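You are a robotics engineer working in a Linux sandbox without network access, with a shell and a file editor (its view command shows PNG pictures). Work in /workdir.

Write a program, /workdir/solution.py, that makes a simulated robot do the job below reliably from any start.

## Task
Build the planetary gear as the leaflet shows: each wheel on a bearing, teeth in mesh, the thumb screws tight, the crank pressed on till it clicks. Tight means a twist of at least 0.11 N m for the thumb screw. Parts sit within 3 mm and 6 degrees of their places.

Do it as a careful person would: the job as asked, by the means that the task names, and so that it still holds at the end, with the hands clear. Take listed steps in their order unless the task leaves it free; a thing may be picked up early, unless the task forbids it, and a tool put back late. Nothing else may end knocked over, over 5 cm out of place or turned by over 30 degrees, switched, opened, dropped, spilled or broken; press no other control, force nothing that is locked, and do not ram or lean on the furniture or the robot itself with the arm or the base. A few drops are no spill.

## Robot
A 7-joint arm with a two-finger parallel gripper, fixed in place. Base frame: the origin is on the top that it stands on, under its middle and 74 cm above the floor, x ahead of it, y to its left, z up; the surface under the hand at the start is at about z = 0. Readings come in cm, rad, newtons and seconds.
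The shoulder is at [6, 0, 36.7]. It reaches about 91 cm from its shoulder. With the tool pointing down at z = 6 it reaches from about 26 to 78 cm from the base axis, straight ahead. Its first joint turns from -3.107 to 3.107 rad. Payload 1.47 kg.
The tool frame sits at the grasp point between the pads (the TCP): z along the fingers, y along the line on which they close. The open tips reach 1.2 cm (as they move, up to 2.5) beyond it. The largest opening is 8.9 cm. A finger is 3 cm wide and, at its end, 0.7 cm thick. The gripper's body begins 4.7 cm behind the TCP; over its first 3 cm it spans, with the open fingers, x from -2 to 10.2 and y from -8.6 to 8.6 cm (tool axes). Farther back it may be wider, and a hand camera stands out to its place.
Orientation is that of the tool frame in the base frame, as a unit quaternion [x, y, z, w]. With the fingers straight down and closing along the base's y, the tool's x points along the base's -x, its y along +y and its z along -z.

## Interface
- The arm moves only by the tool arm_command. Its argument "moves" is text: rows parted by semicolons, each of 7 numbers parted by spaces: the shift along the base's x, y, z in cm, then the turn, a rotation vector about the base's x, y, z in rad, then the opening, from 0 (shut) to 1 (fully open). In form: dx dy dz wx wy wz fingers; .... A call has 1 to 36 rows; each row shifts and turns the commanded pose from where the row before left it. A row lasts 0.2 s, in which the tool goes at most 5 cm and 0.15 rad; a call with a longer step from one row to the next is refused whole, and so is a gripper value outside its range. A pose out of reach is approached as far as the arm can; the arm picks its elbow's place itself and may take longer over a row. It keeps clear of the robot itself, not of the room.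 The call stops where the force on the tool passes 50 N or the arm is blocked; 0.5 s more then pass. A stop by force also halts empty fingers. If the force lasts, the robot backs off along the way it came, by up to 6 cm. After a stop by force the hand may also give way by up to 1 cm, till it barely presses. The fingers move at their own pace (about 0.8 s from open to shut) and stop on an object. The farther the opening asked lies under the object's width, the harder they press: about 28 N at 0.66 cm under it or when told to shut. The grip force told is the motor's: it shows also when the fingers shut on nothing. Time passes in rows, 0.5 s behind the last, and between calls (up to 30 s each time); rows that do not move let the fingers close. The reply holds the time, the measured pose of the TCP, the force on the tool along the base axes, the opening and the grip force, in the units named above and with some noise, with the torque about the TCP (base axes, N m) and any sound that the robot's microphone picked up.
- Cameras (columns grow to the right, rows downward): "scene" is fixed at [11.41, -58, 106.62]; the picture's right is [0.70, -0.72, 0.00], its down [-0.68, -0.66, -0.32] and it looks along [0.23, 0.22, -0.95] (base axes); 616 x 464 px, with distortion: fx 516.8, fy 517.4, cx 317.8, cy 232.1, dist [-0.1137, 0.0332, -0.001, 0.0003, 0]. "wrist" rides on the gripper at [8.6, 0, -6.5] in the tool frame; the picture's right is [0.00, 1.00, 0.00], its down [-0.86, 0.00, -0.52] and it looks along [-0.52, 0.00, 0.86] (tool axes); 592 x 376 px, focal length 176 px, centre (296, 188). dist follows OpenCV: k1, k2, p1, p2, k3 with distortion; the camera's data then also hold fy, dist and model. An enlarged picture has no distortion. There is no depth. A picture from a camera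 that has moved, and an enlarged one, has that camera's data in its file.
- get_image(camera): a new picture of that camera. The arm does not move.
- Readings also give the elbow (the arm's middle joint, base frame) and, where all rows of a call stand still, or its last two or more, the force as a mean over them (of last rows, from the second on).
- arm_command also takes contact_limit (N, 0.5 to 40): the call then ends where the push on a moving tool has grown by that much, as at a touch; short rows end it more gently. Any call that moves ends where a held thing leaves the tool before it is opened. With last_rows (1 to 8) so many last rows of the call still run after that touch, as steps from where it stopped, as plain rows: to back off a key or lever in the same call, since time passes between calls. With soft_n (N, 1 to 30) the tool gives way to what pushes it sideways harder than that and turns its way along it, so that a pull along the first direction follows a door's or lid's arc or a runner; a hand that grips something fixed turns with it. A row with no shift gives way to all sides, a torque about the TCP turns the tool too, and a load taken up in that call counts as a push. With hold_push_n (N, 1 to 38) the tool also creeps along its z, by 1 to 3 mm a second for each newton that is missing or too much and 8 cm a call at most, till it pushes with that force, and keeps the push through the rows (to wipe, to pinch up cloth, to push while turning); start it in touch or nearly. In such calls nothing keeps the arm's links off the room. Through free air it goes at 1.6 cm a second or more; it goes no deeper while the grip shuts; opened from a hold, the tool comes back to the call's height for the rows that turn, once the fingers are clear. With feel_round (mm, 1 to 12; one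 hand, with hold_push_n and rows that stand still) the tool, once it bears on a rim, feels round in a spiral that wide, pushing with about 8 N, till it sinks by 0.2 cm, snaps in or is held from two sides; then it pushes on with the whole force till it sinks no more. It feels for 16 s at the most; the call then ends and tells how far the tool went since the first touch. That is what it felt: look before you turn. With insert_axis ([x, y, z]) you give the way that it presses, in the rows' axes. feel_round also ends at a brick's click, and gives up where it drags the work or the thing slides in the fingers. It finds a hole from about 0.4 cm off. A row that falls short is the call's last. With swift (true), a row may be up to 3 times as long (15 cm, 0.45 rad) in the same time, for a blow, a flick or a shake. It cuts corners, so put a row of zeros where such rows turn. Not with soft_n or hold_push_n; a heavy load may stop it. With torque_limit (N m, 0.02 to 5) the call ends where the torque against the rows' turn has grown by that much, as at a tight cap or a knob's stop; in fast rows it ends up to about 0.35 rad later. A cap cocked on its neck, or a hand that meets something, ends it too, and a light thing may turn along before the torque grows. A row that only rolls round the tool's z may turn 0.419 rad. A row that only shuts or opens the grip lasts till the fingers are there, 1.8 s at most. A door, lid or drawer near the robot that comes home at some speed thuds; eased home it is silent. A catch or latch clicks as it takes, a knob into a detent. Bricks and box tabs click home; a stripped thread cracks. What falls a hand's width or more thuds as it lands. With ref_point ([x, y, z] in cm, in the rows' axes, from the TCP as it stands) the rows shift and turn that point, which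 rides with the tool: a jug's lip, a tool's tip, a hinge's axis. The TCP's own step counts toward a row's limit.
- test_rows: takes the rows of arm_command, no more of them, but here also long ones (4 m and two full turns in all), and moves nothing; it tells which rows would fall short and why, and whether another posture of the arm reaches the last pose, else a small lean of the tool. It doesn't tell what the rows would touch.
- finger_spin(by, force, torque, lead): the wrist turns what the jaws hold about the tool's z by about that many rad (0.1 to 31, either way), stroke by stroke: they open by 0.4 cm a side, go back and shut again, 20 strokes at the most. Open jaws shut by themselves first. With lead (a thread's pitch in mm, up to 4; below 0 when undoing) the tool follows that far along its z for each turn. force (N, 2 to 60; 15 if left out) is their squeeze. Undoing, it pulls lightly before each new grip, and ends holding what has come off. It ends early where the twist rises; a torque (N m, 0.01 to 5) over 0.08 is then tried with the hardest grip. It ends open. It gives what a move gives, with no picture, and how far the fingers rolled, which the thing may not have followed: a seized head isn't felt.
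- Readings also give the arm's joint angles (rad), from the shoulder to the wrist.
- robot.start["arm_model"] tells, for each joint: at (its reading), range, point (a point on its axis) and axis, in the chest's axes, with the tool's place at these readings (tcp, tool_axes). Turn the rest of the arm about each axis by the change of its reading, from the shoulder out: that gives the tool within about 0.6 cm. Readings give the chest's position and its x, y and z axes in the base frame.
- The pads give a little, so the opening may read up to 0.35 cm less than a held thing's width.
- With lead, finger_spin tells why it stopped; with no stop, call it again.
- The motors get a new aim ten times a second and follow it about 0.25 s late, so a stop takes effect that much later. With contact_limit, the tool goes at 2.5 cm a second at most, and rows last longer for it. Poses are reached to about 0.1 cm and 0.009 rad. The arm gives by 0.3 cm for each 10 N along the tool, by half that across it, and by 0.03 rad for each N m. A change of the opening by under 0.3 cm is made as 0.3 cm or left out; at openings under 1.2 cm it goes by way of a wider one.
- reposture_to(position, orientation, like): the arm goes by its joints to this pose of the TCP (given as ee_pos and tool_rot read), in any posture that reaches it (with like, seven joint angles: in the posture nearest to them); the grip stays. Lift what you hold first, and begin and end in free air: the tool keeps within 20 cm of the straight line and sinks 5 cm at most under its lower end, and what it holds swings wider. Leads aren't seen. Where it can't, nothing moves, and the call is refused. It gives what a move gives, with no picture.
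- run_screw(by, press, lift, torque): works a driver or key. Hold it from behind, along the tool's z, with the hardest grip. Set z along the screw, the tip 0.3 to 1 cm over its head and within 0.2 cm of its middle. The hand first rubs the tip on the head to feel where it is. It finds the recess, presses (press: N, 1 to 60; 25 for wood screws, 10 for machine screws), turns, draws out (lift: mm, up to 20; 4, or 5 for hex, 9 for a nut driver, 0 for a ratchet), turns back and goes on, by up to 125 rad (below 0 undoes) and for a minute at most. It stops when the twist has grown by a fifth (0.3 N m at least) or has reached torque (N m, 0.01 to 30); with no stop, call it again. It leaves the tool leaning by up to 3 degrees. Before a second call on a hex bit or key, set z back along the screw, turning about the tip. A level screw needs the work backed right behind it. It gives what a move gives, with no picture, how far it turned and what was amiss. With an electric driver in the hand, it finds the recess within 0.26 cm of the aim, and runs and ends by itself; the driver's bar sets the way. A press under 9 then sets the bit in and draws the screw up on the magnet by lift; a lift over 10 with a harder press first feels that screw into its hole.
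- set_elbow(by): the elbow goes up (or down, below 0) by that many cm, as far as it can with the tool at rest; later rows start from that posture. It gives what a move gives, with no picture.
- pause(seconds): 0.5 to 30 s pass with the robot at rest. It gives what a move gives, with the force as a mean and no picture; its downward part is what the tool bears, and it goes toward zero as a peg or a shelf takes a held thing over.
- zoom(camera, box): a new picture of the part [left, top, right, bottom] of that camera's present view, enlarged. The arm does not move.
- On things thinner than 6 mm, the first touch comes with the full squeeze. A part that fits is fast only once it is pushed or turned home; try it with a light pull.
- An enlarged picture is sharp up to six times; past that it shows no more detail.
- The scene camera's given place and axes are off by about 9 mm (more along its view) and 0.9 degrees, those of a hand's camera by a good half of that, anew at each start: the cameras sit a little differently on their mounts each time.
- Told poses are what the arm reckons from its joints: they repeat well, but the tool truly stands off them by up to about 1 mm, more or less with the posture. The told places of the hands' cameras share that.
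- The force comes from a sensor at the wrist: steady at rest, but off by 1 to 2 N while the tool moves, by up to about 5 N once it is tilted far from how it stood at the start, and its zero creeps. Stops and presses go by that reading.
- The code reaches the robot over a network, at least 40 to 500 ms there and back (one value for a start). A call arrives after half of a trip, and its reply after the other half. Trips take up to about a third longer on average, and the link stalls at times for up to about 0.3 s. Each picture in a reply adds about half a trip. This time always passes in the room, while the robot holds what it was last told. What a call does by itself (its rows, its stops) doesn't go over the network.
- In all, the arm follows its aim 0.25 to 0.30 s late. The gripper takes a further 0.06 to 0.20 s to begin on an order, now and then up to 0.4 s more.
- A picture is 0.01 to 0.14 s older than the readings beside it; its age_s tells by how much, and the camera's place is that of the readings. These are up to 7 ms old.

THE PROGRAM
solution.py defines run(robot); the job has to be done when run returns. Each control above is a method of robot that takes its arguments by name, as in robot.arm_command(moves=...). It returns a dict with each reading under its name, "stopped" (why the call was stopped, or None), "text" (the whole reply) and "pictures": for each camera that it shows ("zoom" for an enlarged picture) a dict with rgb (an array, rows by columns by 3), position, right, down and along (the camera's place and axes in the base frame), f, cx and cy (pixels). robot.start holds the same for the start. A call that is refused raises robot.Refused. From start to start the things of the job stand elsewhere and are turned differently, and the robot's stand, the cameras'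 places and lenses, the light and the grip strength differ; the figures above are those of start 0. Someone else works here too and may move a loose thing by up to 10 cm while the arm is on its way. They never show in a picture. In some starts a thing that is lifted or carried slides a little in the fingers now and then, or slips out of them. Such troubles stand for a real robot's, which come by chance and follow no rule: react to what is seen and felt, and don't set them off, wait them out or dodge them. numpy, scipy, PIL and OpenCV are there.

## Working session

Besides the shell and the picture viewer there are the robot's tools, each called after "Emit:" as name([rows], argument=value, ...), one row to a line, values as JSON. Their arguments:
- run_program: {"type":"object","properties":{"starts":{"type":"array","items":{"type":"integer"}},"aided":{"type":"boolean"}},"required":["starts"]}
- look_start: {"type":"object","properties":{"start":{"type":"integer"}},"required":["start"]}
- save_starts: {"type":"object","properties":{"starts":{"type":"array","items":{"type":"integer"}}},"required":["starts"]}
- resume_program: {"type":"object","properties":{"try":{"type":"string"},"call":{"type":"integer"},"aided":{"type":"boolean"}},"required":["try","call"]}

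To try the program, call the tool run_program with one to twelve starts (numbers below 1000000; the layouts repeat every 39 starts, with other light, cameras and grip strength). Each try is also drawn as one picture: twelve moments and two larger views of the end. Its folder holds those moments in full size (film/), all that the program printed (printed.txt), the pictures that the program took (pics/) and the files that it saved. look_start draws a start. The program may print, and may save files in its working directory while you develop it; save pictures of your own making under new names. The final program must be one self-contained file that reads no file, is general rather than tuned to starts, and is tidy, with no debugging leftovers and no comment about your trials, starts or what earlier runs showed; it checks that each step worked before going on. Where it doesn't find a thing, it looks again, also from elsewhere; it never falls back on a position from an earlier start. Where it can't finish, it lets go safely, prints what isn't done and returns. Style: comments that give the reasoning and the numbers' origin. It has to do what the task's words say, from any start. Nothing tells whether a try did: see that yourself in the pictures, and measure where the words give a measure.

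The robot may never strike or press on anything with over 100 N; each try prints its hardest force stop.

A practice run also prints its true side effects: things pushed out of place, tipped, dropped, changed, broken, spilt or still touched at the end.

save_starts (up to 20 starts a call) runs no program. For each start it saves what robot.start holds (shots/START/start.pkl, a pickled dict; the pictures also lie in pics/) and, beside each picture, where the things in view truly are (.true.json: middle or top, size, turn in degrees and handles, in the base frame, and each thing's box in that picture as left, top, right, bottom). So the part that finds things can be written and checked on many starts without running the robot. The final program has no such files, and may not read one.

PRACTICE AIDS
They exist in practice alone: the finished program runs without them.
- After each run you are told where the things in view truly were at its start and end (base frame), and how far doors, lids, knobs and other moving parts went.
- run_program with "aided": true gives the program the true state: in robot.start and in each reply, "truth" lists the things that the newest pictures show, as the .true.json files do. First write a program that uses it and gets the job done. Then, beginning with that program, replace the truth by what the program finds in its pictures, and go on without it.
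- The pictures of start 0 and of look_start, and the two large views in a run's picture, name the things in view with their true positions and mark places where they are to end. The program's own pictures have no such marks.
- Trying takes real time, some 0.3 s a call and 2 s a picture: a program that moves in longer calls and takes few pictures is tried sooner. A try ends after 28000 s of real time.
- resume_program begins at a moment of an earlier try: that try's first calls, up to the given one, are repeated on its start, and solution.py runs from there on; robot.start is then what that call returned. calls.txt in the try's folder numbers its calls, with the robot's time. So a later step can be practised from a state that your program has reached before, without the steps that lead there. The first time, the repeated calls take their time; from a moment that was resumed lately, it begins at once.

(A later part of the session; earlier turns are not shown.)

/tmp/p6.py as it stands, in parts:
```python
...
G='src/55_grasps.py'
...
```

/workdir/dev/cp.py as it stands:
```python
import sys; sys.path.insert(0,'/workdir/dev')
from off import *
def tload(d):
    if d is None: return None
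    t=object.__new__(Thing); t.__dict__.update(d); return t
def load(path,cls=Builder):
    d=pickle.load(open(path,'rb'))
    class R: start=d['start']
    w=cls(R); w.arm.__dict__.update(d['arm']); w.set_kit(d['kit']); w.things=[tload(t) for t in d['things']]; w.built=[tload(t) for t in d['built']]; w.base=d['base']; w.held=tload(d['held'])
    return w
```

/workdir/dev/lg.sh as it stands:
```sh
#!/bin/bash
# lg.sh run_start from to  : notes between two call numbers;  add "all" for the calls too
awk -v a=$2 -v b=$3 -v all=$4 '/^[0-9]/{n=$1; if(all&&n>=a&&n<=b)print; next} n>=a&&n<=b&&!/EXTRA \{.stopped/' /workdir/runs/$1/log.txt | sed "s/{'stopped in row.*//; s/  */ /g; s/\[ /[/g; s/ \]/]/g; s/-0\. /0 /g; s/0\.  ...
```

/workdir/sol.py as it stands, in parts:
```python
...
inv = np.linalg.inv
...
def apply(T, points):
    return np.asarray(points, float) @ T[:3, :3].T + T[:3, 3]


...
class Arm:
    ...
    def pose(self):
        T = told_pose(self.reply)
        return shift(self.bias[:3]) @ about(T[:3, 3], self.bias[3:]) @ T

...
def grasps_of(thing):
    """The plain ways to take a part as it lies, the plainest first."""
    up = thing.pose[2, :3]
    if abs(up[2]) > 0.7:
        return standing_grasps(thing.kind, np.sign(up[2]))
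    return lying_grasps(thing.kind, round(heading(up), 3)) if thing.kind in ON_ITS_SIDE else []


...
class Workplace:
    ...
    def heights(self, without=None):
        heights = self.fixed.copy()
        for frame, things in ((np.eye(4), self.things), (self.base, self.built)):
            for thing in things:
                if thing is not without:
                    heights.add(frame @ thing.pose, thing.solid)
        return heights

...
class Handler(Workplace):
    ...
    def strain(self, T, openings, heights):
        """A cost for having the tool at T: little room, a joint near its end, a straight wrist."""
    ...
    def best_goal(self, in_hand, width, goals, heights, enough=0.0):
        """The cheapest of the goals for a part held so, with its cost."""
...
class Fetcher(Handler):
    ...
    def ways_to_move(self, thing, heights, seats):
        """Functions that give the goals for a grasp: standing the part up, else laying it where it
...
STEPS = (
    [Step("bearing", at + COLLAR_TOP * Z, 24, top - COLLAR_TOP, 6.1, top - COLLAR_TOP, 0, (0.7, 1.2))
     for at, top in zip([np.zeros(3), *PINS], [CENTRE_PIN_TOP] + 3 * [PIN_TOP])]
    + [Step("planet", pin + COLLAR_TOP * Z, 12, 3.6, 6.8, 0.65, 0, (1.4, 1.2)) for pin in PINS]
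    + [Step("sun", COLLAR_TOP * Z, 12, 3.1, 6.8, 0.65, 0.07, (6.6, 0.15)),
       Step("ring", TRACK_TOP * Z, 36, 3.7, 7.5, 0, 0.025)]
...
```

View /workdir/runs/020_start43/film.png

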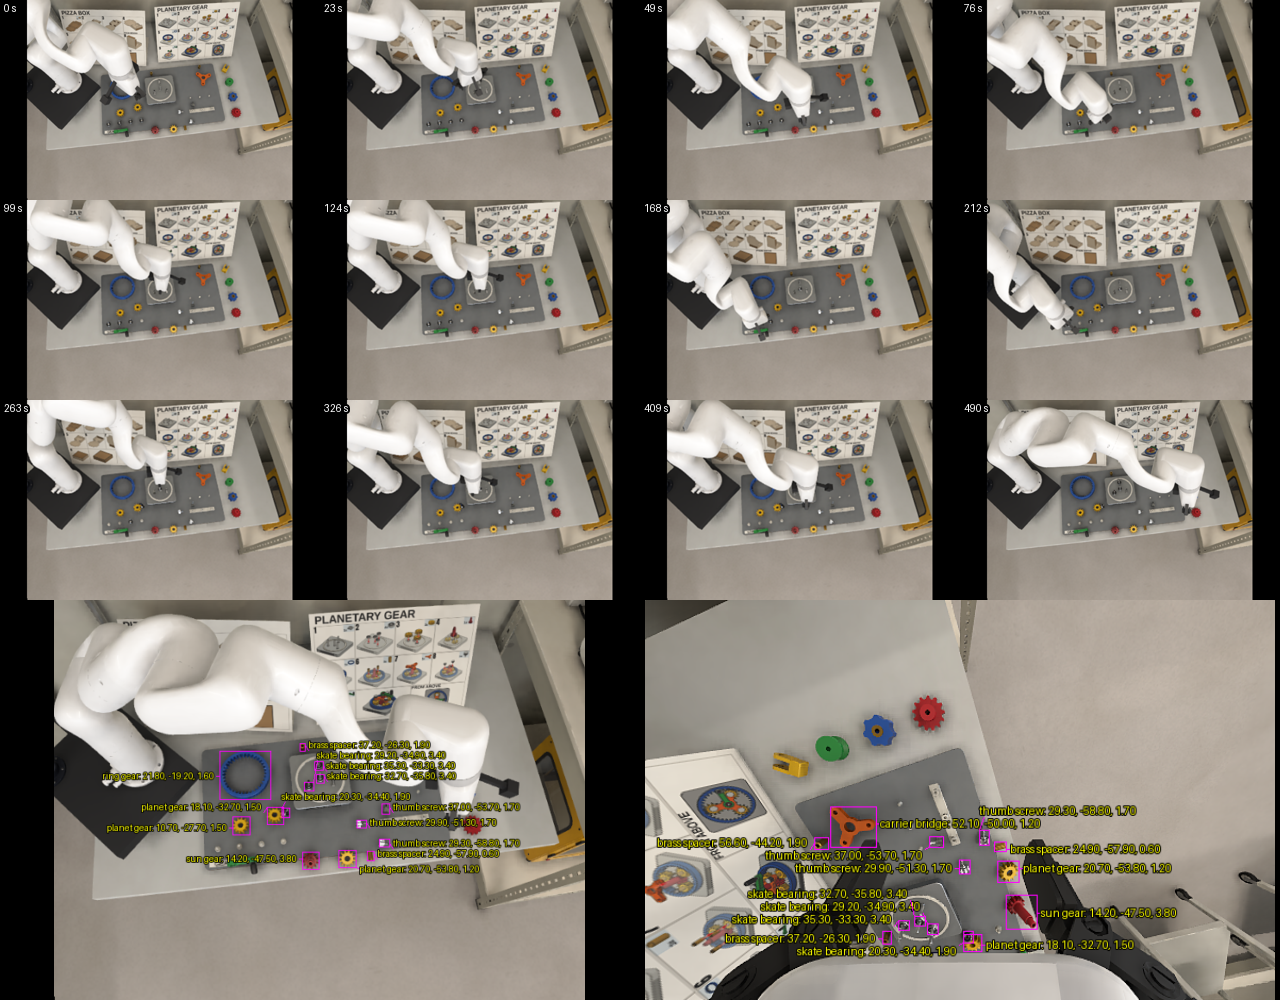

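```bash
cd /workdir && cat src/47_measure.py
```

```text
# ---------------------------------------------------------------- measuring a part's pose

LYING = turn(PI / 2 * Y)
# How a part can rest: turns of its frame, and how many headings of each differ.
TILTS = [turn(polar(0.27, a)) for a in angles(6)]
RESTS = {
    "planet": [T @ turn(a * Z) for T in [np.eye(4)] + TILTS for a in angles(3, PI / 6)]
              + [turn(a * Z) @ LYING @ turn(PI / 12 * Z) for a in angles(8, PI)],
    "sun": [T @ turn(a * Z) for T in [np.eye(4)] + TILTS for a in angles(3, PI / 6)]
           + [turn(a * Z) @ turn(1.8 * Y) @ turn(PI / 12 * Z) for a in angles(16)],
    "ring": [np.eye(4)],
    "carrier": [turn(a * Z) for a in angles(12, 2 * PI / 3)],
    "spacer": [np.eye(4)] + [turn(a * Z) @ LYING for a in angles(12, PI)],
    "screw": [np.eye(4), DOWN] + [turn(a * Z) @ turn(lean * Y) for a in angles(30) for lean in (PI / 2, 1.12)],
    "crank": [turn(a * Z) @ turn(roll * X) for a in angles(30) for roll in (0, PI / 2)],
}


def floors_near(kit, point, margin):
    """The heights of what a thing within `margin` of the point may lie on: table, mat or plate."""
    at = apply(inv(kit), point)
    floors = {0.0: not inside(MAT, at, -margin), MAT_TOP: inside(MAT, at, margin), PLATE_TOP: inside(PLATE, at, margin + 1)}
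    return kit[2, 3] + np.array([height for height, there in floors.items() if there])


def blob(view, kind, point, reach):
    """The mask of the largest patch of a part's colour within `reach` of a point, or None. For the
    crank it holds all of them, as its knob can cut it in two."""
    scale, mask = view.scale(point), (colourfulness(view.rgb, kind) > 0.33).astype(np.uint8)
    mask = cv2.morphologyEx(cv2.morphologyEx(mask, cv2.MORPH_CLOSE, disc(0.08 * scale)), cv2.MORPH_OPEN, disc(0.09 * scale))
    _, labels = cv2.connectedComponents(mask)
    near = cv2.circle(np.zeros_like(mask), tuple(int(v) for v in view.project(point)), int(reach * scale), 1, -1)
    counts = np.bincount(labels[(near & mask) > 0], minlength=1)
    if counts.max() < 0.3 * scale ** 2:
        return None
    mask = np.isin(labels, counts.nonzero() if kind == "crank" else counts.argmax()).astype(np.uint8)
    return cv2.drawContours(mask, cv2.findContours(mask, cv2.RETR_EXTERNAL, cv2.CHAIN_APPROX_SIMPLE)[0], -1, 1, -1)


def centroid(mask):
    moments = cv2.moments(mask, binaryImage=True)
    return np.array([moments["m10"], moments["m01"]]) / max(moments["m00"], 1) + 0.5


def meeting_point(views, pixels, near):
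    """Where the rays through the pixels meet; `near` settles what they leave open."""
    across = [np.eye(3) - np.outer(ray, ray) for ray in map(View.ray, views, pixels)]
    return np.linalg.solve(sum(across) + 1e-3 * np.eye(3),
                           sum(A @ view.eye for A, view in zip(across, views)) + 1e-3 * near)


def seal_curves(view, T):
    return joined([rim(view, T, radius, 0.7, sign) for radius, sign in zip(SEAL, (-1, 1))])


def part_cues(kind, view):
    if kind == "bearing":
        return [(view, view.light, seal_curves, 0.05)]
    if kind == "screw":   # polished steel may be lighter or darker than what is behind it
        return [(view, view.light, lambda v, T: outline(v, T, SHAPES[kind], 0), 0.05)]
    whole = SOLIDS[kind] if kind == "crank" else None
    cues = [(view, colourfulness(view.rgb, kind), lambda v, T: outline(v, T, SHAPES[kind], -1, whole), 0.1)]
    if kind == "crank":
        cues.append((view, view.light, lambda v, T: outline(v, T, KNOB, 1, whole), 0.05))
    return cues


def unhidden(cue, cover):
    """The cue without the points that a mask of nearer things covers."""
    view, image, curves, least_step = cue
    cover = cv2.dilate(cover, disc(5))

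    def free_curves(view, T):
        found = curves(view, T)
        if not len(found[0]):
            return found
        free = sample(cover, view.project(apply(T, found[0]))[None])[0] == 0
        return [column[free] for column in found]

    return view, image, free_curves, least_step


def refine(cues, T, pivot, spread, reaches):
    """The pose near T that fits the cues, and the share of edges that agree with it.

    spread is how far T may be off along and about the axes of the frame `pivot`."""
    def place(x):
        return pivot @ twist(x) @ inv(pivot) @ T

    coarse = max(1, cues[0][0].scale(T[:3, 3]) / 35)   # the models are no truer than 0.4 mm
    x, share = fit_edges(cues, place, np.zeros(6), np.array(spread, float), coarse * np.array(reaches))
    return place(x), share


def squared_up(kind, cues, T, share, floors):
    """A part that fits about as well standing or lying level does so, on what is under it."""
    axis, middle = T[:3, 2], Thing(kind, T).middle
    standing = abs(axis[2]) > 0.7
    off = swing(axis, Z * np.sign(axis[2]) if standing else unit(axis * [1, 1, 0]))
    span = np.ptp(np.vstack(SHAPES[kind]), axis=0).max()
    if norm(off) > 0.4 / span or (kind == "crank" and not standing):
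        return T
    flat = about(middle, off) @ T
    above = min(Thing(kind, flat).points[:, 2].min() - floors, key=abs)
    if abs(above) < 0.45:   # the arm's own reckoning may be off by a millimetre
        flat = shift(0, 0, np.clip(above, -0.08, 0.08) - above) @ flat
    flat, flat_share = refine(cues, flat, shift(middle), (0.3, 0.3, 0.003, 1e-4, 1e-4, 0.1), (6, 4, 3, 2))
    return flat if flat_share > share - 0.2 else T


def ring_phase(views, T):
    """The ring's pose with a tooth along x: their ridges are light, the gaps between them dark."""
    around = angles(720)
    ridges = apply(T, polar(np.array([[5.45], [5.6]]), around[None] + np.zeros((2, 1)), 1.5))
    total = 0
    for view in views:
        pixels = view.project(ridges)
        blue = sample(view.rgb[..., 2] - view.rgb[..., 0], pixels)
        seen = view.holds(pixels)
        total += ((blue - blue[seen].mean()) * seen * np.exp(36j * around)).sum()
    return T @ turn(np.angle(total) / 36 * Z)


def planet_way_up(views, T):
    """A planet's outline is the same from both faces; its underside has the wider hole."""
    def rim_contrast(S):
        total = 0
        for view in views:
            from_above = apply(inv(S), view.eye)[2] > 0.7
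            points, normals, _ = rim(view, S, *((PLANET_BORE, 1.4) if from_above else (PLANET_POCKET, 0)), 0)
            total += find_edges(view.light, view.project(apply(S, points)), normals, 3, 0)[1].mean()
        return total

    return max(T, T @ about((0, 0, 0.7), PI * X), key=rim_contrast)


def knob_side(views, T):
    """A lying crank's green outline is the same from both faces; its knob is where it is dark."""
    def brightness(S):
        masks = [silhouette(view, S, KNOB) for view in views]
        return sum((view.light * mask).sum() / max(mask.sum(), 1) for view, mask in zip(views, masks))

    return T if T[2, 2] > 0.7 else min(T, T @ about((0, 0, 0.635), PI * X), key=brightness)


def bearing_poses(views, near):
    pixels = []
    for view in views:
        box, z = (near[0] - 3, near[0] + 3, near[1] - 3, near[1] + 3), 1.6
        score = seal(view.from_above(view.light, np.eye(4), box, z, 0.04)[0], 25)
        pixels.append(view.project(plane_grid(box, z, 0.04).reshape(-1, 3)[score.argmax()]))
    return [(1.0, shift(meeting_point(views, pixels, near) - 0.7 * Z))]


def rough_poses(kind, views, near):
    """The few poses whose silhouettes cover the part's patches best, each with that share."""
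    pieces, zoom = SHAPES[kind], 0.25
    reach = norm(np.ptp(np.vstack(pieces), axis=0)[:2]) / 2.5 + 0.5
    masks = [blob(view, kind, near, reach) for view in views]
    if any(mask is None for mask in masks):
        return []
    target = meeting_point(views, [centroid(mask) for mask in masks], near)
    masks = [cv2.resize(mask, None, fx=zoom, fy=zoom, interpolation=cv2.INTER_AREA) for mask in masks]

    def drawn(T):
        whole = [silhouette(view, T, pieces, zoom) for view in views]
        if kind == "crank" and T[2, 2] > 0.7:   # its knob hides the end of it
            return [mask & ~silhouette(view, T, KNOB, zoom) for view, mask in zip(views, whole)]
        return whole

    def centred(R):
        T = shift(target - Thing(kind, R, pieces).middle) @ R
        T = shift(target - meeting_point(views, [centroid(mask) / zoom for mask in drawn(T)], near)) @ T
        return np.mean([(a & b).sum() / max((a | b).sum(), 1) for a, b in zip(drawn(T), masks)]), T

    poses = []
    for best in sorted(map(centred, RESTS[kind]), key=first, reverse=True)[:3]:
        for step in (0.1, 0.1, 0.05, 0.025):
            for way in np.vstack([np.eye(3), -np.eye(3)]):
                best = max(best, centred(turn(step * way) @ best[1]), key=first)
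        poses.append(best)
    return [(covered, knob_side(views, T) if kind == "crank" else T) for covered, T in poses]


class Knurl:
    """Finds a thumb screw by its lines, as its polished steel may be as grey as the mat: the knurl
    runs along the screw, and the thread makes the shank look busy."""

    HEAD = (0, 0, 2.0)

    def __init__(self, views, near, covers=None):
        self.views, self.fields = views, []
        for i, view in enumerate(views):
            dy, dx = np.gradient(view.light)
            blurred = cv2.GaussianBlur(np.dstack([dx * dx - dy * dy, 2 * dx * dy, dx * dx + dy * dy]),
                                       (0, 0), 0.035 * view.scale(near))
            grain = 3 * np.median(blurred[..., 2]) + 3e-5
            field = blurred / (blurred[..., 2:] + grain * np.array([1, 1, 6])) * (saturation(view.rgb) < 0.4)[..., None]
            self.fields.append((field * (1 if covers is None else 1 - covers[i][..., None])).astype(np.float32))

    @staticmethod
    def side_marks(view, T):
        """Groups of points, each with weights for lines along the screw and for any lines."""
        facing = heading(apply(inv(T), view.eye) - Knurl.HEAD)
        round_it = facing + np.arcsin(np.linspace(-0.93, 0.93, 14))
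        side, head, shank = polar(1, facing + PI / 2), np.linspace(1.57, 2.45, 6), np.linspace(0.1, 1.1, 8)
        groups = [(polar(0.95, round_it, z), 1, 0) for z in head]
        groups += [(polar(0.95, round_it, z), -0.8, 0) for z in (1.33, 1.43, 2.59, 2.69)]
        groups += [(np.outer([-r, r], side) + z * Z, -0.8, 0) for r in (1.08, 1.2) for z in head]
        groups += [(np.outer([-0.15, 0, 0.15], side) + z * Z, 0, 1.5) for z in shank]
        groups += [(np.outer([-0.42, 0.42], side) + z * Z, 0, -1.2) for z in shank[:5]]
        return groups + [(np.outer([-0.15, 0, 0.15], side) - 0.2 * Z, 0, -1.2)]

    # Likewise for a screw that stands on its head, with lines round it: the collar's and the tip's
    # rims are smooth, the head's is notched, and the faces between them are blank.
    END_MARKS = [(polar(radius, angles(40), z), lined, busy) for radius, z, lined, busy in (
        (0.2, 0.02, 0.5, 0.5), (0.57, 1.28, 1.6, 0), (0.76, 1.5, 0, -0.9), (SCREW_RIM, 1.5, -0.9, 2.1),
        (1.15, 1.5, 0, -1.7))]

    def pattern(self, view, T):
        """Pixels, with weights for the direction of the lines there and for their presence."""
        upturned = T[2, 2] < -0.9
        groups = self.END_MARKS if upturned else self.side_marks(view, T)
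        points = np.vstack([group[0] for group in groups])
        lined, busy = np.vstack([np.tile(group[1:], (len(group[0]), 1)) for group in groups]).T
        pixels = view.project(apply(T, points))
        way = (view.project(apply(T, points + 0.1 * (np.cross(Z, points) if upturned else Z))) - pixels) @ [1, 1j]
        doubled = -lined * (way / np.maximum(abs(way), 1e-6)) ** 2
        return pixels, np.c_[doubled.real, doubled.imag, busy] / 120

    def scores(self, T, offsets=np.zeros((1, 3))):
        total, head = 0, apply(T, self.HEAD)
        for view, field in zip(self.views, self.fields):
            pixels, expected = self.pattern(view, T)
            moves = view.project(head + offsets) - view.project(head)
            total = total + (sample(field, pixels + moves[:, None]) * expected).sum((1, 2))
        return total / len(self.views)

    def refine(self, T, pivot, spread):
        """Like refine for edges; the grade is about 0.85 for a screw in full view."""
        spread = np.array(spread, float)
        free = spread > 1e-3

        def place(x):
            six = np.zeros(6)
            six[free] = x * spread[free]
            return pivot @ twist(six) @ inv(pivot) @ T

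        x = np.zeros(free.sum())
        for size in (1.0, 0.4):
            x = minimize(lambda x: 0.004 * x @ x - self.scores(place(x))[0], x, method="Nelder-Mead",
                         options=dict(initial_simplex=x + size * np.vstack([np.eye(len(x)), 0 * x]) - 0.2 * size,
                                      xatol=0.03, fatol=5e-4)).x
        return place(x), self.scores(place(x))[0]

    def search(self, near, kit):
        offsets = plane_grid((-1.5, 1.51, -1.5, 1.51), 0, 0.15).reshape(-1, 3)
        tries = []
        for rest in RESTS["screw"]:
            for floor in floors_near(kit, near, 2.0):
                T = shift(*(near - apply(rest, self.HEAD))[:2], floor - Thing("screw", rest).points[:, 2].min()) @ rest
                scores = self.scores(T, offsets)
                T = shift(offsets[scores.argmax()]) @ T
                if floor in floors_near(kit, apply(T, self.HEAD), 0.3):
                    tries.append((scores.max(), T))
        fits = [self.refine(T, shift(apply(T, self.HEAD)), (0.15, 0.15, 0.04, 0, 0, 0.15))
                for _, T in sorted(tries, key=first, reverse=True)[:4]]
        T, grade = max(fits, key=second, default=(shift(near), 0.0))
        # It may also lie aslant, across an edge.
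        aslant, better = self.refine(T, shift(apply(T, self.HEAD)), (0.1, 0.1, 0.2, 0.15, 0.15, 0.05))
        return (aslant, better) if better > grade + 0.06 else (T, grade)


def measure(kind, views, near, kit):
    """The pose of the part of that kind near a point, and a grade up to 1 for how well it fits."""
    if kind == "screw":
        return Knurl(views, near).search(near, kit)
    cues = [cue for view in views for cue in part_cues(kind, view)]
    fits = []
    for covered, T in bearing_poses(views, near) if kind == "bearing" else rough_poses(kind, views, near):
        T, share = refine(cues, T, shift(Thing(kind, T).middle), (0.3, 0.3, 0.4, 0.15, 0.15, 0.15), (9, 6, 4, 3, 2, 2))
        fits.append(((covered + share) / 2, share, T))
    if not fits:
        return None, 0.0
    grade, share, T = max(fits, key=first)
    T = squared_up(kind, cues, T, share, floors_near(kit, near, 2.0))
    if kind == "spacer" and T[2, 2] < -0.7:   # its ends are alike
        T = T @ about((0, 0, 1.105), PI * X)
    if kind in ("ring", "planet"):
        T = (ring_phase if kind == "ring" else planet_way_up)(views, T)
    return T, grade
```

```bash
cd /workdir && grep -n "TROUBLE" runs/020_start7/log.txt | head -5; W=230 dev/lg.sh 020_start7 930 1140 | grep -v "^# step\|^# stir\|^# lowered\|^# locate\|^# stroke" | head -70
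```

```text
806:# TROUBLE the ring has not stayed in its place
936:# TROUBLE the spacer is no longer where it was
1308:# TROUBLE the way was cut short: stopped in row 5: the held thing left the tool; the commanded pose is now the measured one
1578:# TROUBLE the fingers cannot get at the screw
1605:# TROUBLE the fingers cannot get at the screw
# examine 931 screw 0.73 merit 2.05 [6.57 -9.69 3.33] tilt 180.0
# plan screw direct None
# plan screw grasp lying None
# plan screw awkwa lying None
# examine 935 crank 0.94 merit 0.94 [-3.3 -18.47 1.99] tilt 90.07
# plan screw direct None
# plan screw grasp lying None
# plan screw awkwa lying None
# examine 939 screw 0.68 merit 1.73 [28.09 3.08 1.71] tilt 90.0
# plan screw direct None
# plan screw grasp lying ('cost', 0.56, 'open', 3.1, 'z.up', -1.0, 'cam', 0.0)
# fit 942 screw 0.53 [0.02 0.02 0 0 0 -0.03]
# picked screw 1.79 [0.01 0 -0.09 0 0 -0.]
# goal 0.11
# fit 952 screw 0.42 [0 -0.02 -0.06 0 0.03 0.02]
# fit 952 screw 0.42 [0.02 -0.02 -0.09 0 0.03 0.02]
# fit 952 screw 0.41 [-0.04 -0.02 -0.11 0 0.11 0.02]
# fit 952 screw 0.39 [0.15 0.03 -0.1 0 -0.13 -0.01]
# fit 952 screw 0.41 [0.11 0.03 -0.17 0 0.01 -0.01]
# fit 952 screw 0.4 [0.03 -0.03 -0.18 0 0.11 0.02]
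# fit 952 screw 0.39 [0.17 0.03 -0.12 0 -0.13 -0.]
# fit 952 screw 0.41 [0.15 0.04 -0.2 0 0 -0.01]
# fit 952 screw 0.4 [0.16 -0.03 -0.29 0 0.11 0.02]
# fit 952 screw 0.4 [0.18 -0.09 -0.1 0 -0.14 -0.01]
# fit 952 screw 0.13 [-0.13 -0.01 -1.32 0 -0.01 0.01]
# fit 952 screw 0.38 [0.22 -0.11 -0.35 0 0.11 -0.02]
# fit 952 screw 0.12 [-0.05 -0.02 -1.26 0 -0.13 0.01]
# fit 952 screw 0.41 [0 -0.02 -0.03 0 0 0.03]
# examine 961 screw 0.82 merit 1.0 [22.05 3.23 1.73] tilt 90.0
# plan screw direct ('cost', 1.32, 'open', 3.1, 'z.up', -0.62, 'cam', 0.79)
# fit 968 screw 0.75 [-0.06 -0.07 0 0 0 -0.01]
# picked screw 1.85 [0 0 0.02 0 0 0.]
# goal 0.46
# fit 976 screw 0.67 [0.05 0 -0.13 0 -0.01 0.]
# fit 976 screw 0.66 [0 -0.03 -0.15 0 0 -0.]
# tap [0 0.] [0.03 -0.04 -0.27] 0.61 [-0.6 0.3 0.]
# head 988 0.8 [0.02 0.02 6.06]
# head 1104 0.7 [-0.06 -0.02 5.51]
# BUILT screw t 1589.9 base [-0.19 0.06 -0.03] 0.02
# CHECKPOINT 15 call 1104
# examine 1109 screw 0.87 merit 1.0 [6.58 -9.74 3.32] tilt 180.0
# plan screw direct None
# plan screw grasp lying None
# plan screw awkwa lying None
# plan screw direct None
# plan screw grasp lying None
# plan screw awkwa lying None
# TROUBLE the fingers cannot get at the screw
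# survey 4 [('cra', -5, -20, 0.9), ('scr', 7, -10, 2.0), ('scr', -7, -21, 1.5), ('scr', -9, -21, 1.4)]
# examine 1122 screw 0.74 merit 2.01 [6.59 -9.71 3.33] tilt 180.0
# plan screw direct None
# plan screw grasp lying None
# plan screw awkwa lying None
# examine 1126 crank 0.93 merit 0.92 [-3.23 -18.62 2.] tilt 89.83
# plan screw direct None
# plan screw grasp lying None
# plan screw awkwa lying None
# TROUBLE the fingers cannot get at the screw
# survey 4 [('cra', -5, -20, 0.9), ('scr', 7, -10, 2.0), ('scr', -7, -21, 1.5), ('scr', -9, -21, 1.4)]
# examine 1139 screw 0.73 merit 2.03 [6.58 -9.71 3.35] tilt 180.0
# plan screw direct None
# plan screw grasp lying None
# plan screw awkwa lying None
```

```bash
cd /workdir && cat > dev/t_up.py <<'E'
import sys; sys.path.insert(0,'/workdir/dev')
from cp import *
w=load('/workdir/runs/020_start7/cp_15.pkl')
th=[t for t in w.things if t.kind=='screw' and t.measured][0]
print(apply(inv(w.kit),th.middle),th.pose[2,2])
H=w.heights(th)
seats=[w.base@s for s in w.seats(STEPS[15])]
lying=w.ways_to_move(th,H,seats)[0]
gs=grasps_of(th); print(len(gs),collections.Counter(round(g.cost,2) for g in gs))
t0=time.time()
for g in gs:
    if g.cost<1.6: continue
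    T=th.pose@g.pose
    s=w.strain(T,(g.width+1.2,g.width),H); s2=w.strain(T,(g.width+.6,g.width),H)
    if min(s,s2)<99:
        goals=lying(g)
        print(round(g.cost,2),round(s,2),round(s2,2),len(goals),w.best_goal(inv(g.pose),g.width,goals,H)[0],[round(float((G@g.pose)[2,2]),2) for G in goals[::16]])
print(time.time()-t0)
E
python3 dev/t_up.py 2>&1 | tail -40
```

```text
[ 6.575 -9.689  2.071] -1.0
264 Counter({0.6: 48, 0.8: 48, 1.05: 48, 1.65: 48, 2.4: 48, 0: 24})
1.65 0.85 0.85 32 inf [-0.52, 0.52]
1.65 3.56 3.56 32 inf [-0.52, 0.52]
1.65 3.61 1.81 32 inf [-0.52, 0.52]
1.65 3.22 3.22 32 inf [0.52, -0.52]
1.65 3.18 1.38 32 inf [0.52, -0.52]
2.4 3.76 3.76 32 inf [-0.72, 0.72]
2.4 1.02 1.02 32 inf [-0.72, 0.72]
2.4 1.01 1.01 32 inf [-0.72, 0.72]
2.4 inf 3.75 32 inf [-0.72, 0.72]
8.257027626037598
```

```bash
cd /workdir && for s in 49 1 14; do echo == $s; grep -n -B7 "TROUBLE.*\(left the tool\|slipped\)" runs/020_start$s/log.txt | sed "s/{'stopped in row.*//; s/  */ /g; s/arm_com //; s/'contact_limit': /lim/; s/ q\[[^]]*\]//; s/ T\[[^]]*\]//" | cut -c1-150; done
```

```text
== 49
851-574 1 t972.9 [70.97 -1.0 5.04] F[-1.8 2.9 -1.2] o2.52 g0.2 
852-575 4 {lim4} t974.6 [71.09 -0.98 3.56] F[-1.6 2.8 -1.1] o2.52 g0.1 
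853-576 1 t976.1 [71.09 -1.0 3.56] F[-1.7 2.8 -1.3] o1.28 g27.7 
854-# picked spacer 1.28 [-0.06 0. -0.02 -0. -0. -0. ]
855-577 3 t977.6 [71.08 -0.99 5.35] F[-2.1 2.9 -1.5] o1.28 g27.8 
856-# goal 1.26
857-578 2 t979.8 [71.08 -1.01 11.35] F[-1.7 2.7 -1.3] o0.0 g20.8 stopped in row 2: the held thing left the tool 
858:# TROUBLE a move was stopped: stopped in row 2: the held thing left the tool; the commanded pose is now the measured one
--
1070-715 1 t1216.0 [34.12 -27.45 3.35] F[-1.9 2.7 -1.0] o1.84 g27.8 
1071-# picked screw 1.84 [-0.05 0. -0.03 0.01 -0. 0. ]
1072-716 3 t1217.5 [34.13 -27.49 5.14] F[-2.1 3.0 -1.7] o1.84 g28.0 
1073-# goal 0.42
1074-717 1 t1218.8 [34.08 -27.49 9.1] F[-2.2 2.6 -1.6] o1.84 g27.8 
1075-718 repostu 1 t1220.2 [34.13 -27.5 9.09] F[-1.9 2.5 -1.1] o0.0 g20.6 stopped: the held thing left the tool 
1076-719 36 t1228.4 [49.58 -2.41 15.61] F[0.0 -1.9 0.0] o0.0 g20.4 
1077:# TROUBLE the screw has slipped out of the fingers
== 1
1683-# picked crank 1.29 [-0.02 0. 0.07 -0. 0. -0. ]
1684-1191 3 t2066.7 [55.66 -40.73 5.99] F[-0.7 -1.2 -1.6] o1.29 g28.1 
1685-# goal 0.71
1686-1192 2 t2068.3 [55.6 -40.68 11.03] F[-0.9 -1.2 -1.7] o1.29 g27.8 
1687-1193 repostu 1 t2073.9 [55.7 -40.72 10.98] F[-0.8 -1.2 -1.0] o0.0 g20.3 stopped: the held thing left the tool 
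1688-1194 7 t2076.1 [31.21 -44.34 11.02] F[-0.4 -1.2 -1.3] o0.0 g20.2 
1689-1195 10 {lim8} t2078.9 [31.35 -44.37 7.28] F[-0.4 -1.1 -1.3] o0.0 g20.5 
1690:# TROUBLE the crank has slipped out of the fingers
--
1758-1246 1 t2164.7 [58.34 -45.31 3.44] F[-0.7 -0.9 -0.8] o2.48 g28.1 
1759-# picked crank 2.48 [-0.04 -0. 0.04 0. -0. 0. ]
1760-1247 3 t2166.2 [58.33 -45.3 5.24] F[-0.8 -0.8 -1.3] o2.48 g28.1 
1761-# goal 1.42
1762-1248 1 t2167.4 [58.4 -45.34 7.26] F[-1.1 -0.3 -0.3] o2.48 g28.1 
1763-1249 repostu 1 t2172.1 [58.36 -45.32 7.27] F[-0.9 -0.7 -0.8] o0.0 g22.4 stopped: the held thing left the tool 
1764-1250 11 t2175.3 [39.64 -28.6 14.86] F[-0.6 -0.8 -0.9] o0.0 g22.1 
1765:# TROUBLE the crank has slipped out of the fingers
== 14
674-457 5 {lim4} t599.1 [66.72 -11.54 4.19] F[0.3 0.3 -0.2] o2.48 g0.0 
675-458 1 t599.9 [66.72 -11.45 4.18] F[0.4 0.1 -0.1] o2.48 g0.2 
676-459 1 t601.1 [66.67 -11.42 4.16] F[0.2 0.1 -0.3] o1.28 g27.7 
677-# picked spacer 1.28 [-0.04 0. -0.02 0. -0.01 -0. ]
678-460 3 t602.3 [66.64 -11.39 5.98] F[0.4 0.0 -0.4] o1.28 g28.0 
679-# goal 3.47
680-461 8 t604.0 [57.12 -6.54 10.46] F[0.6 0.2 -0.3] o0.0 g22.9 stopped in row 6: the held thing left the tool 
681:# TROUBLE the way was cut short: stopped in row 6: the held thing left the tool; the commanded pose is now the measured one
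--
971-661 1 t893.4 [53.9 -21.88 5.71] F[0.6 0.1 -1.6] o3.12 g0.0 
972-662 6 {lim4} t895.1 [54.0 -21.93 3.54] F[-0.2 0.1 0.4] o3.12 g0.1 
973-663 1 t896.3 [53.97 -21.9 3.56] F[-1.6 1.0 2.7] o1.84 g28.4 
974-# picked screw 1.84 [-0.07 -0. 0.04 -0. -0. 0. ]
975-664 3 t897.5 [53.97 -21.9 5.28] F[0.7 -0.3 -1.8] o1.84 g27.8 
976-# goal 0.35
977-665 1 t898.9 [54.04 -21.86 9.28] F[0.3 0.0 -1.5] o0.0 g20.9 stopped in row 1: the held thing left the tool 
978:# TROUBLE a move was stopped: stopped in row 1: the held thing left the tool; the commanded pose is now the measured one
979-666 4 t899.6 [54.03 -21.84 10.37] F[0.7 -0.1 -1.4] o0.0 g20.3 stopped in row 1: the held thing left the tool 
980:# TROUBLE a move was stopped: stopped in row 1: the held thing left the tool; the commanded pose is now the measured one
```

```bash
cd /workdir && a=$(grep "CHECKPOINT 8 " runs/020_start7/log.txt | awk '{print $NF}'); b=$(grep "CHECKPOINT 9 " runs/020_start7/log.txt | awk '{print $NF}'); W=140 dev/lg.sh 020_start7 $a $b; a=$(grep "CHECKPOINT 12 " runs/020_start47/log.txt | awk '{print $NF}'); b=$(grep "CHECKPOINT 13 " runs/020_start47/log.txt | awk '{print $NF}'); W=140 dev/lg.sh 020_start47 $a $b | grep -v "^# step"; grep -h "^# head" runs/020_start5/log.txt; grep -h "^# confirm" runs/020_start*/log.txt | sort | awk '{printf "%s %s %s; ",$3,$4,$5}'
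```

```text
# CHECKPOINT 8 call 516
# teeth 518 [0.68 -0.2 0.63] [0.19 0.14 0.19]
# examine 524 ring 0.99 merit 0.78 [-19.49 4.02 0.82] tilt 0.0
# plan ring direct ('cost', 0.4, 'open', 2.82, 'z.up', -1.0, 'cam', 0.0)
# fit 527 ring 1.0 [-0.04 0.01 0 0 0 -0.]
# picked ring 1.57 [0.02 0 0.03 0 -0.01 -0.]
# goal 0.99
# fit 536 ring 0.97 [0 0.07 -0.04 0 0 0.]
# fit 536 ring 1.0 [0 0.1 -0.04 0 0 -0.]
# locate 537 [0.02 -0.02 -0.05] -0.0 0.81
# lowered 1.08 [0 0.03]
# stir 0.18 [-0.19 -0.01 -0.11] [1.2 -0.9 0.7]
# lowered 0.79 [-0.17 -0.04]
# stir 0.18 [-0.11 -0.02 -0.14] [1.8 -0.5 0.8]
# lowered 0.16 [-0.11 -0.05]
# step 0.1 [-0.4 -0.2 3.5] [43.18 0.59] 1.57
# step 0.1 [-1.2 -0.5 10.1] [43.18 0.59] 1.57
# worked ring 0.1
# fit 556 ring 0.6 [-0.13 0 0.4 0.03 -0.03 0.]
# confirm ring 0.6 0.69
# TROUBLE the ring has not stayed in its place
# survey 4 [('spa', 6, 10, 0.6), ('spa', -2, 11, 1.0), ('rin', 0, -4, 0.4), ('rin', 0, 2, 0.7), ('cra', -5, -20, 0.9), ('scr', 10, 2, 2.2), 
# teeth 568 [2.71 -0.43 3.84] [0.17 0.13 0.14]
# examine 572 ring 0.98 merit 0.69 [-0.09 0.06 3.58] tilt 6.33
# plan ring direct ('cost', 0.4, 'open', 2.82, 'z.up', -1.0, 'cam', 0.0)
# fit 576 ring 0.99 [-0.06 -0.03 0 0 0 -0.]
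# picked ring 1.57 [0.06 0 0.05 0 0 -0.]
# goal 1.6
# fit 582 ring 0.92 [0 0.06 0.05 0 0 -0.]
# fit 582 ring 0.94 [0.01 0.07 0.02 0.01 -0.01 -0.]
# locate 583 [-0.02 -0.02 0.01] -0.0 0.9
# lowered -0.01 [-0.02 -0.04]
# step -0.02 [0.6 -0.6 3.1] [53.37 0.65] 1.57
# worked ring -0.02
# fit 591 ring 0.95 [-0.03 -0.01 -0.08 0 0 0.]
# confirm ring 0.95 0.11
# BUILT ring t 809.0 base [0 -0.02 -0.02] -0.0
# CHECKPOINT 9 call 592
# BUILT spacer t 981.6 base [-0.02 0.06 -0.03] 0.0
# CHECKPOINT 12 call 621
# examine 626 carrier 0.94 merit 0.78 [29.6 -7.93 0.85] tilt 0.0
# plan carrier direct ('cost', 0.8, 'open', 3.2, 'z.up', -1.0, 'cam', 0.0)
# fit 630 carrier 0.93 [0.02 0.01 0 0 0 0.]
# picked carrier 2.01 [-0.01 0 0.08 0 0 0.]
# goal 0.72
# fit 636 carrier 0.98 [0.02 -0.03 0.04 0 0 0.]
# fit 636 carrier 0.98 [0.01 -0.05 0.05 0 0 0.]
# locate 637 [-0.05 -0.01 0.01] -0.0 0.86
# lowered 2.56 [0 0.02]
# stir 0.18 [-0.09 0.03 -0.21] [0 0 0.2]
# lowered 0.77 [-0.03 0.01]
# stir 0.18 [0.01 -0.04 -0.03] [0.6 -1.6 3.2]
# lowered 0.77 [-0.07 -0.01]
# stir 0.18 [0.01 -0.06 -0.02] [0.3 -1.2 3.3]
# lowered 0.77 [-0.07 -0.06]
# stir 0.26 [0.02 -0.01 -0.01] [0.4 -0.9 3.7]
# lowered 0.77 [-0.08 -0.05]
# stir 0.34 [0.01 -0.02 -0.02] [0.6 -1.7 3.4]
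# lowered 0.78 [-0.1 -0.08]
# worked carrier 0.77
# TROUBLE the carrier stopped 0.8 cm above its place
# goal 0.06
# fit 669 carrier 0.97 [0.01 -0.01 0.01 0 -0.02 -0.01]
# fit 669 carrier 0.97 [0.01 -0.01 0.02 0 -0.02 -0.01]
# examine 678 carrier 0.95 merit 1.0 [16.04 4. 0.85] tilt 0.0
# plan carrier direct ('cost', 0.0, 'open', 3.2, 'z.up', -1.0, 'cam', 0.0)
# fit 682 carrier 1.0 [-0.01 0 0 0 0 0.]
# picked carrier 2.01 [-0.08 0 0.01 0 -0.01 -0.01]
# goal 0.76
# fit 689 carrier 0.96 [-0.03 0.01 -0.03 0 -0.01 -0.01]
# fit 689 carrier 0.96 [-0.01 0.01 -0.04 0 -0.01 -0.01]
# locate 690 [0.01 -0.03 -0.] 0.0 0.83
# lowered 0.04 [-0.03 -0.01]
# worked carrier 0.01
# fit 699 carrier 0.74 [0.01 -0.03 0.06 -0.01 0.01 0.]
# confirm carrier 0.74 0.14
# BUILT carrier t 1094.6 base [-0.06 0.02 -0.02] 0.0
# CHECKPOINT 13 call 700
# head 633 0.77 [ 0.08 -0.1   6.23]
# head 750 0.39 [0.05 0.01 5.56]
# head 770 0.71 [-0.02 -0.06  5.64]
# head 777 0.71 [ 0.03 -0.09  5.69]
# head 851 0.78 [-0.01  0.01  6.06]
# head 967 0.59 [ 0.   -0.01  5.57]
# head 984 0.73 [ 0.02 -0.02  5.56]
# head 993 0.72 [0.11 0.1  5.74]
# head 1047 0.78 [-0.    0.    6.14]
# head 1158 0.73 [ 0.03 -0.07  5.7 ]
carrier 0.74 0.14; carrier 0.75 0.14; carrier 0.76 0.08; carrier 0.77 0.07; carrier 0.77 0.09; carrier 0.8 0.15; carrier 0.8 0.2; carrier 0.81 0.06; carrier 0.89 0.1; carrier 0.92 0.1; ring 0.6 0.69; ring 0.93 0.14; ring 0.94 0.14; ring 0.94 0.15; ring 0.94 0.18; ring 0.95 0.11; ring 0.95 0.11; ring 0.95 0.16; ring 0.95 0.18; ring 0.95 0.2; ring 0.97 0.22; 
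```

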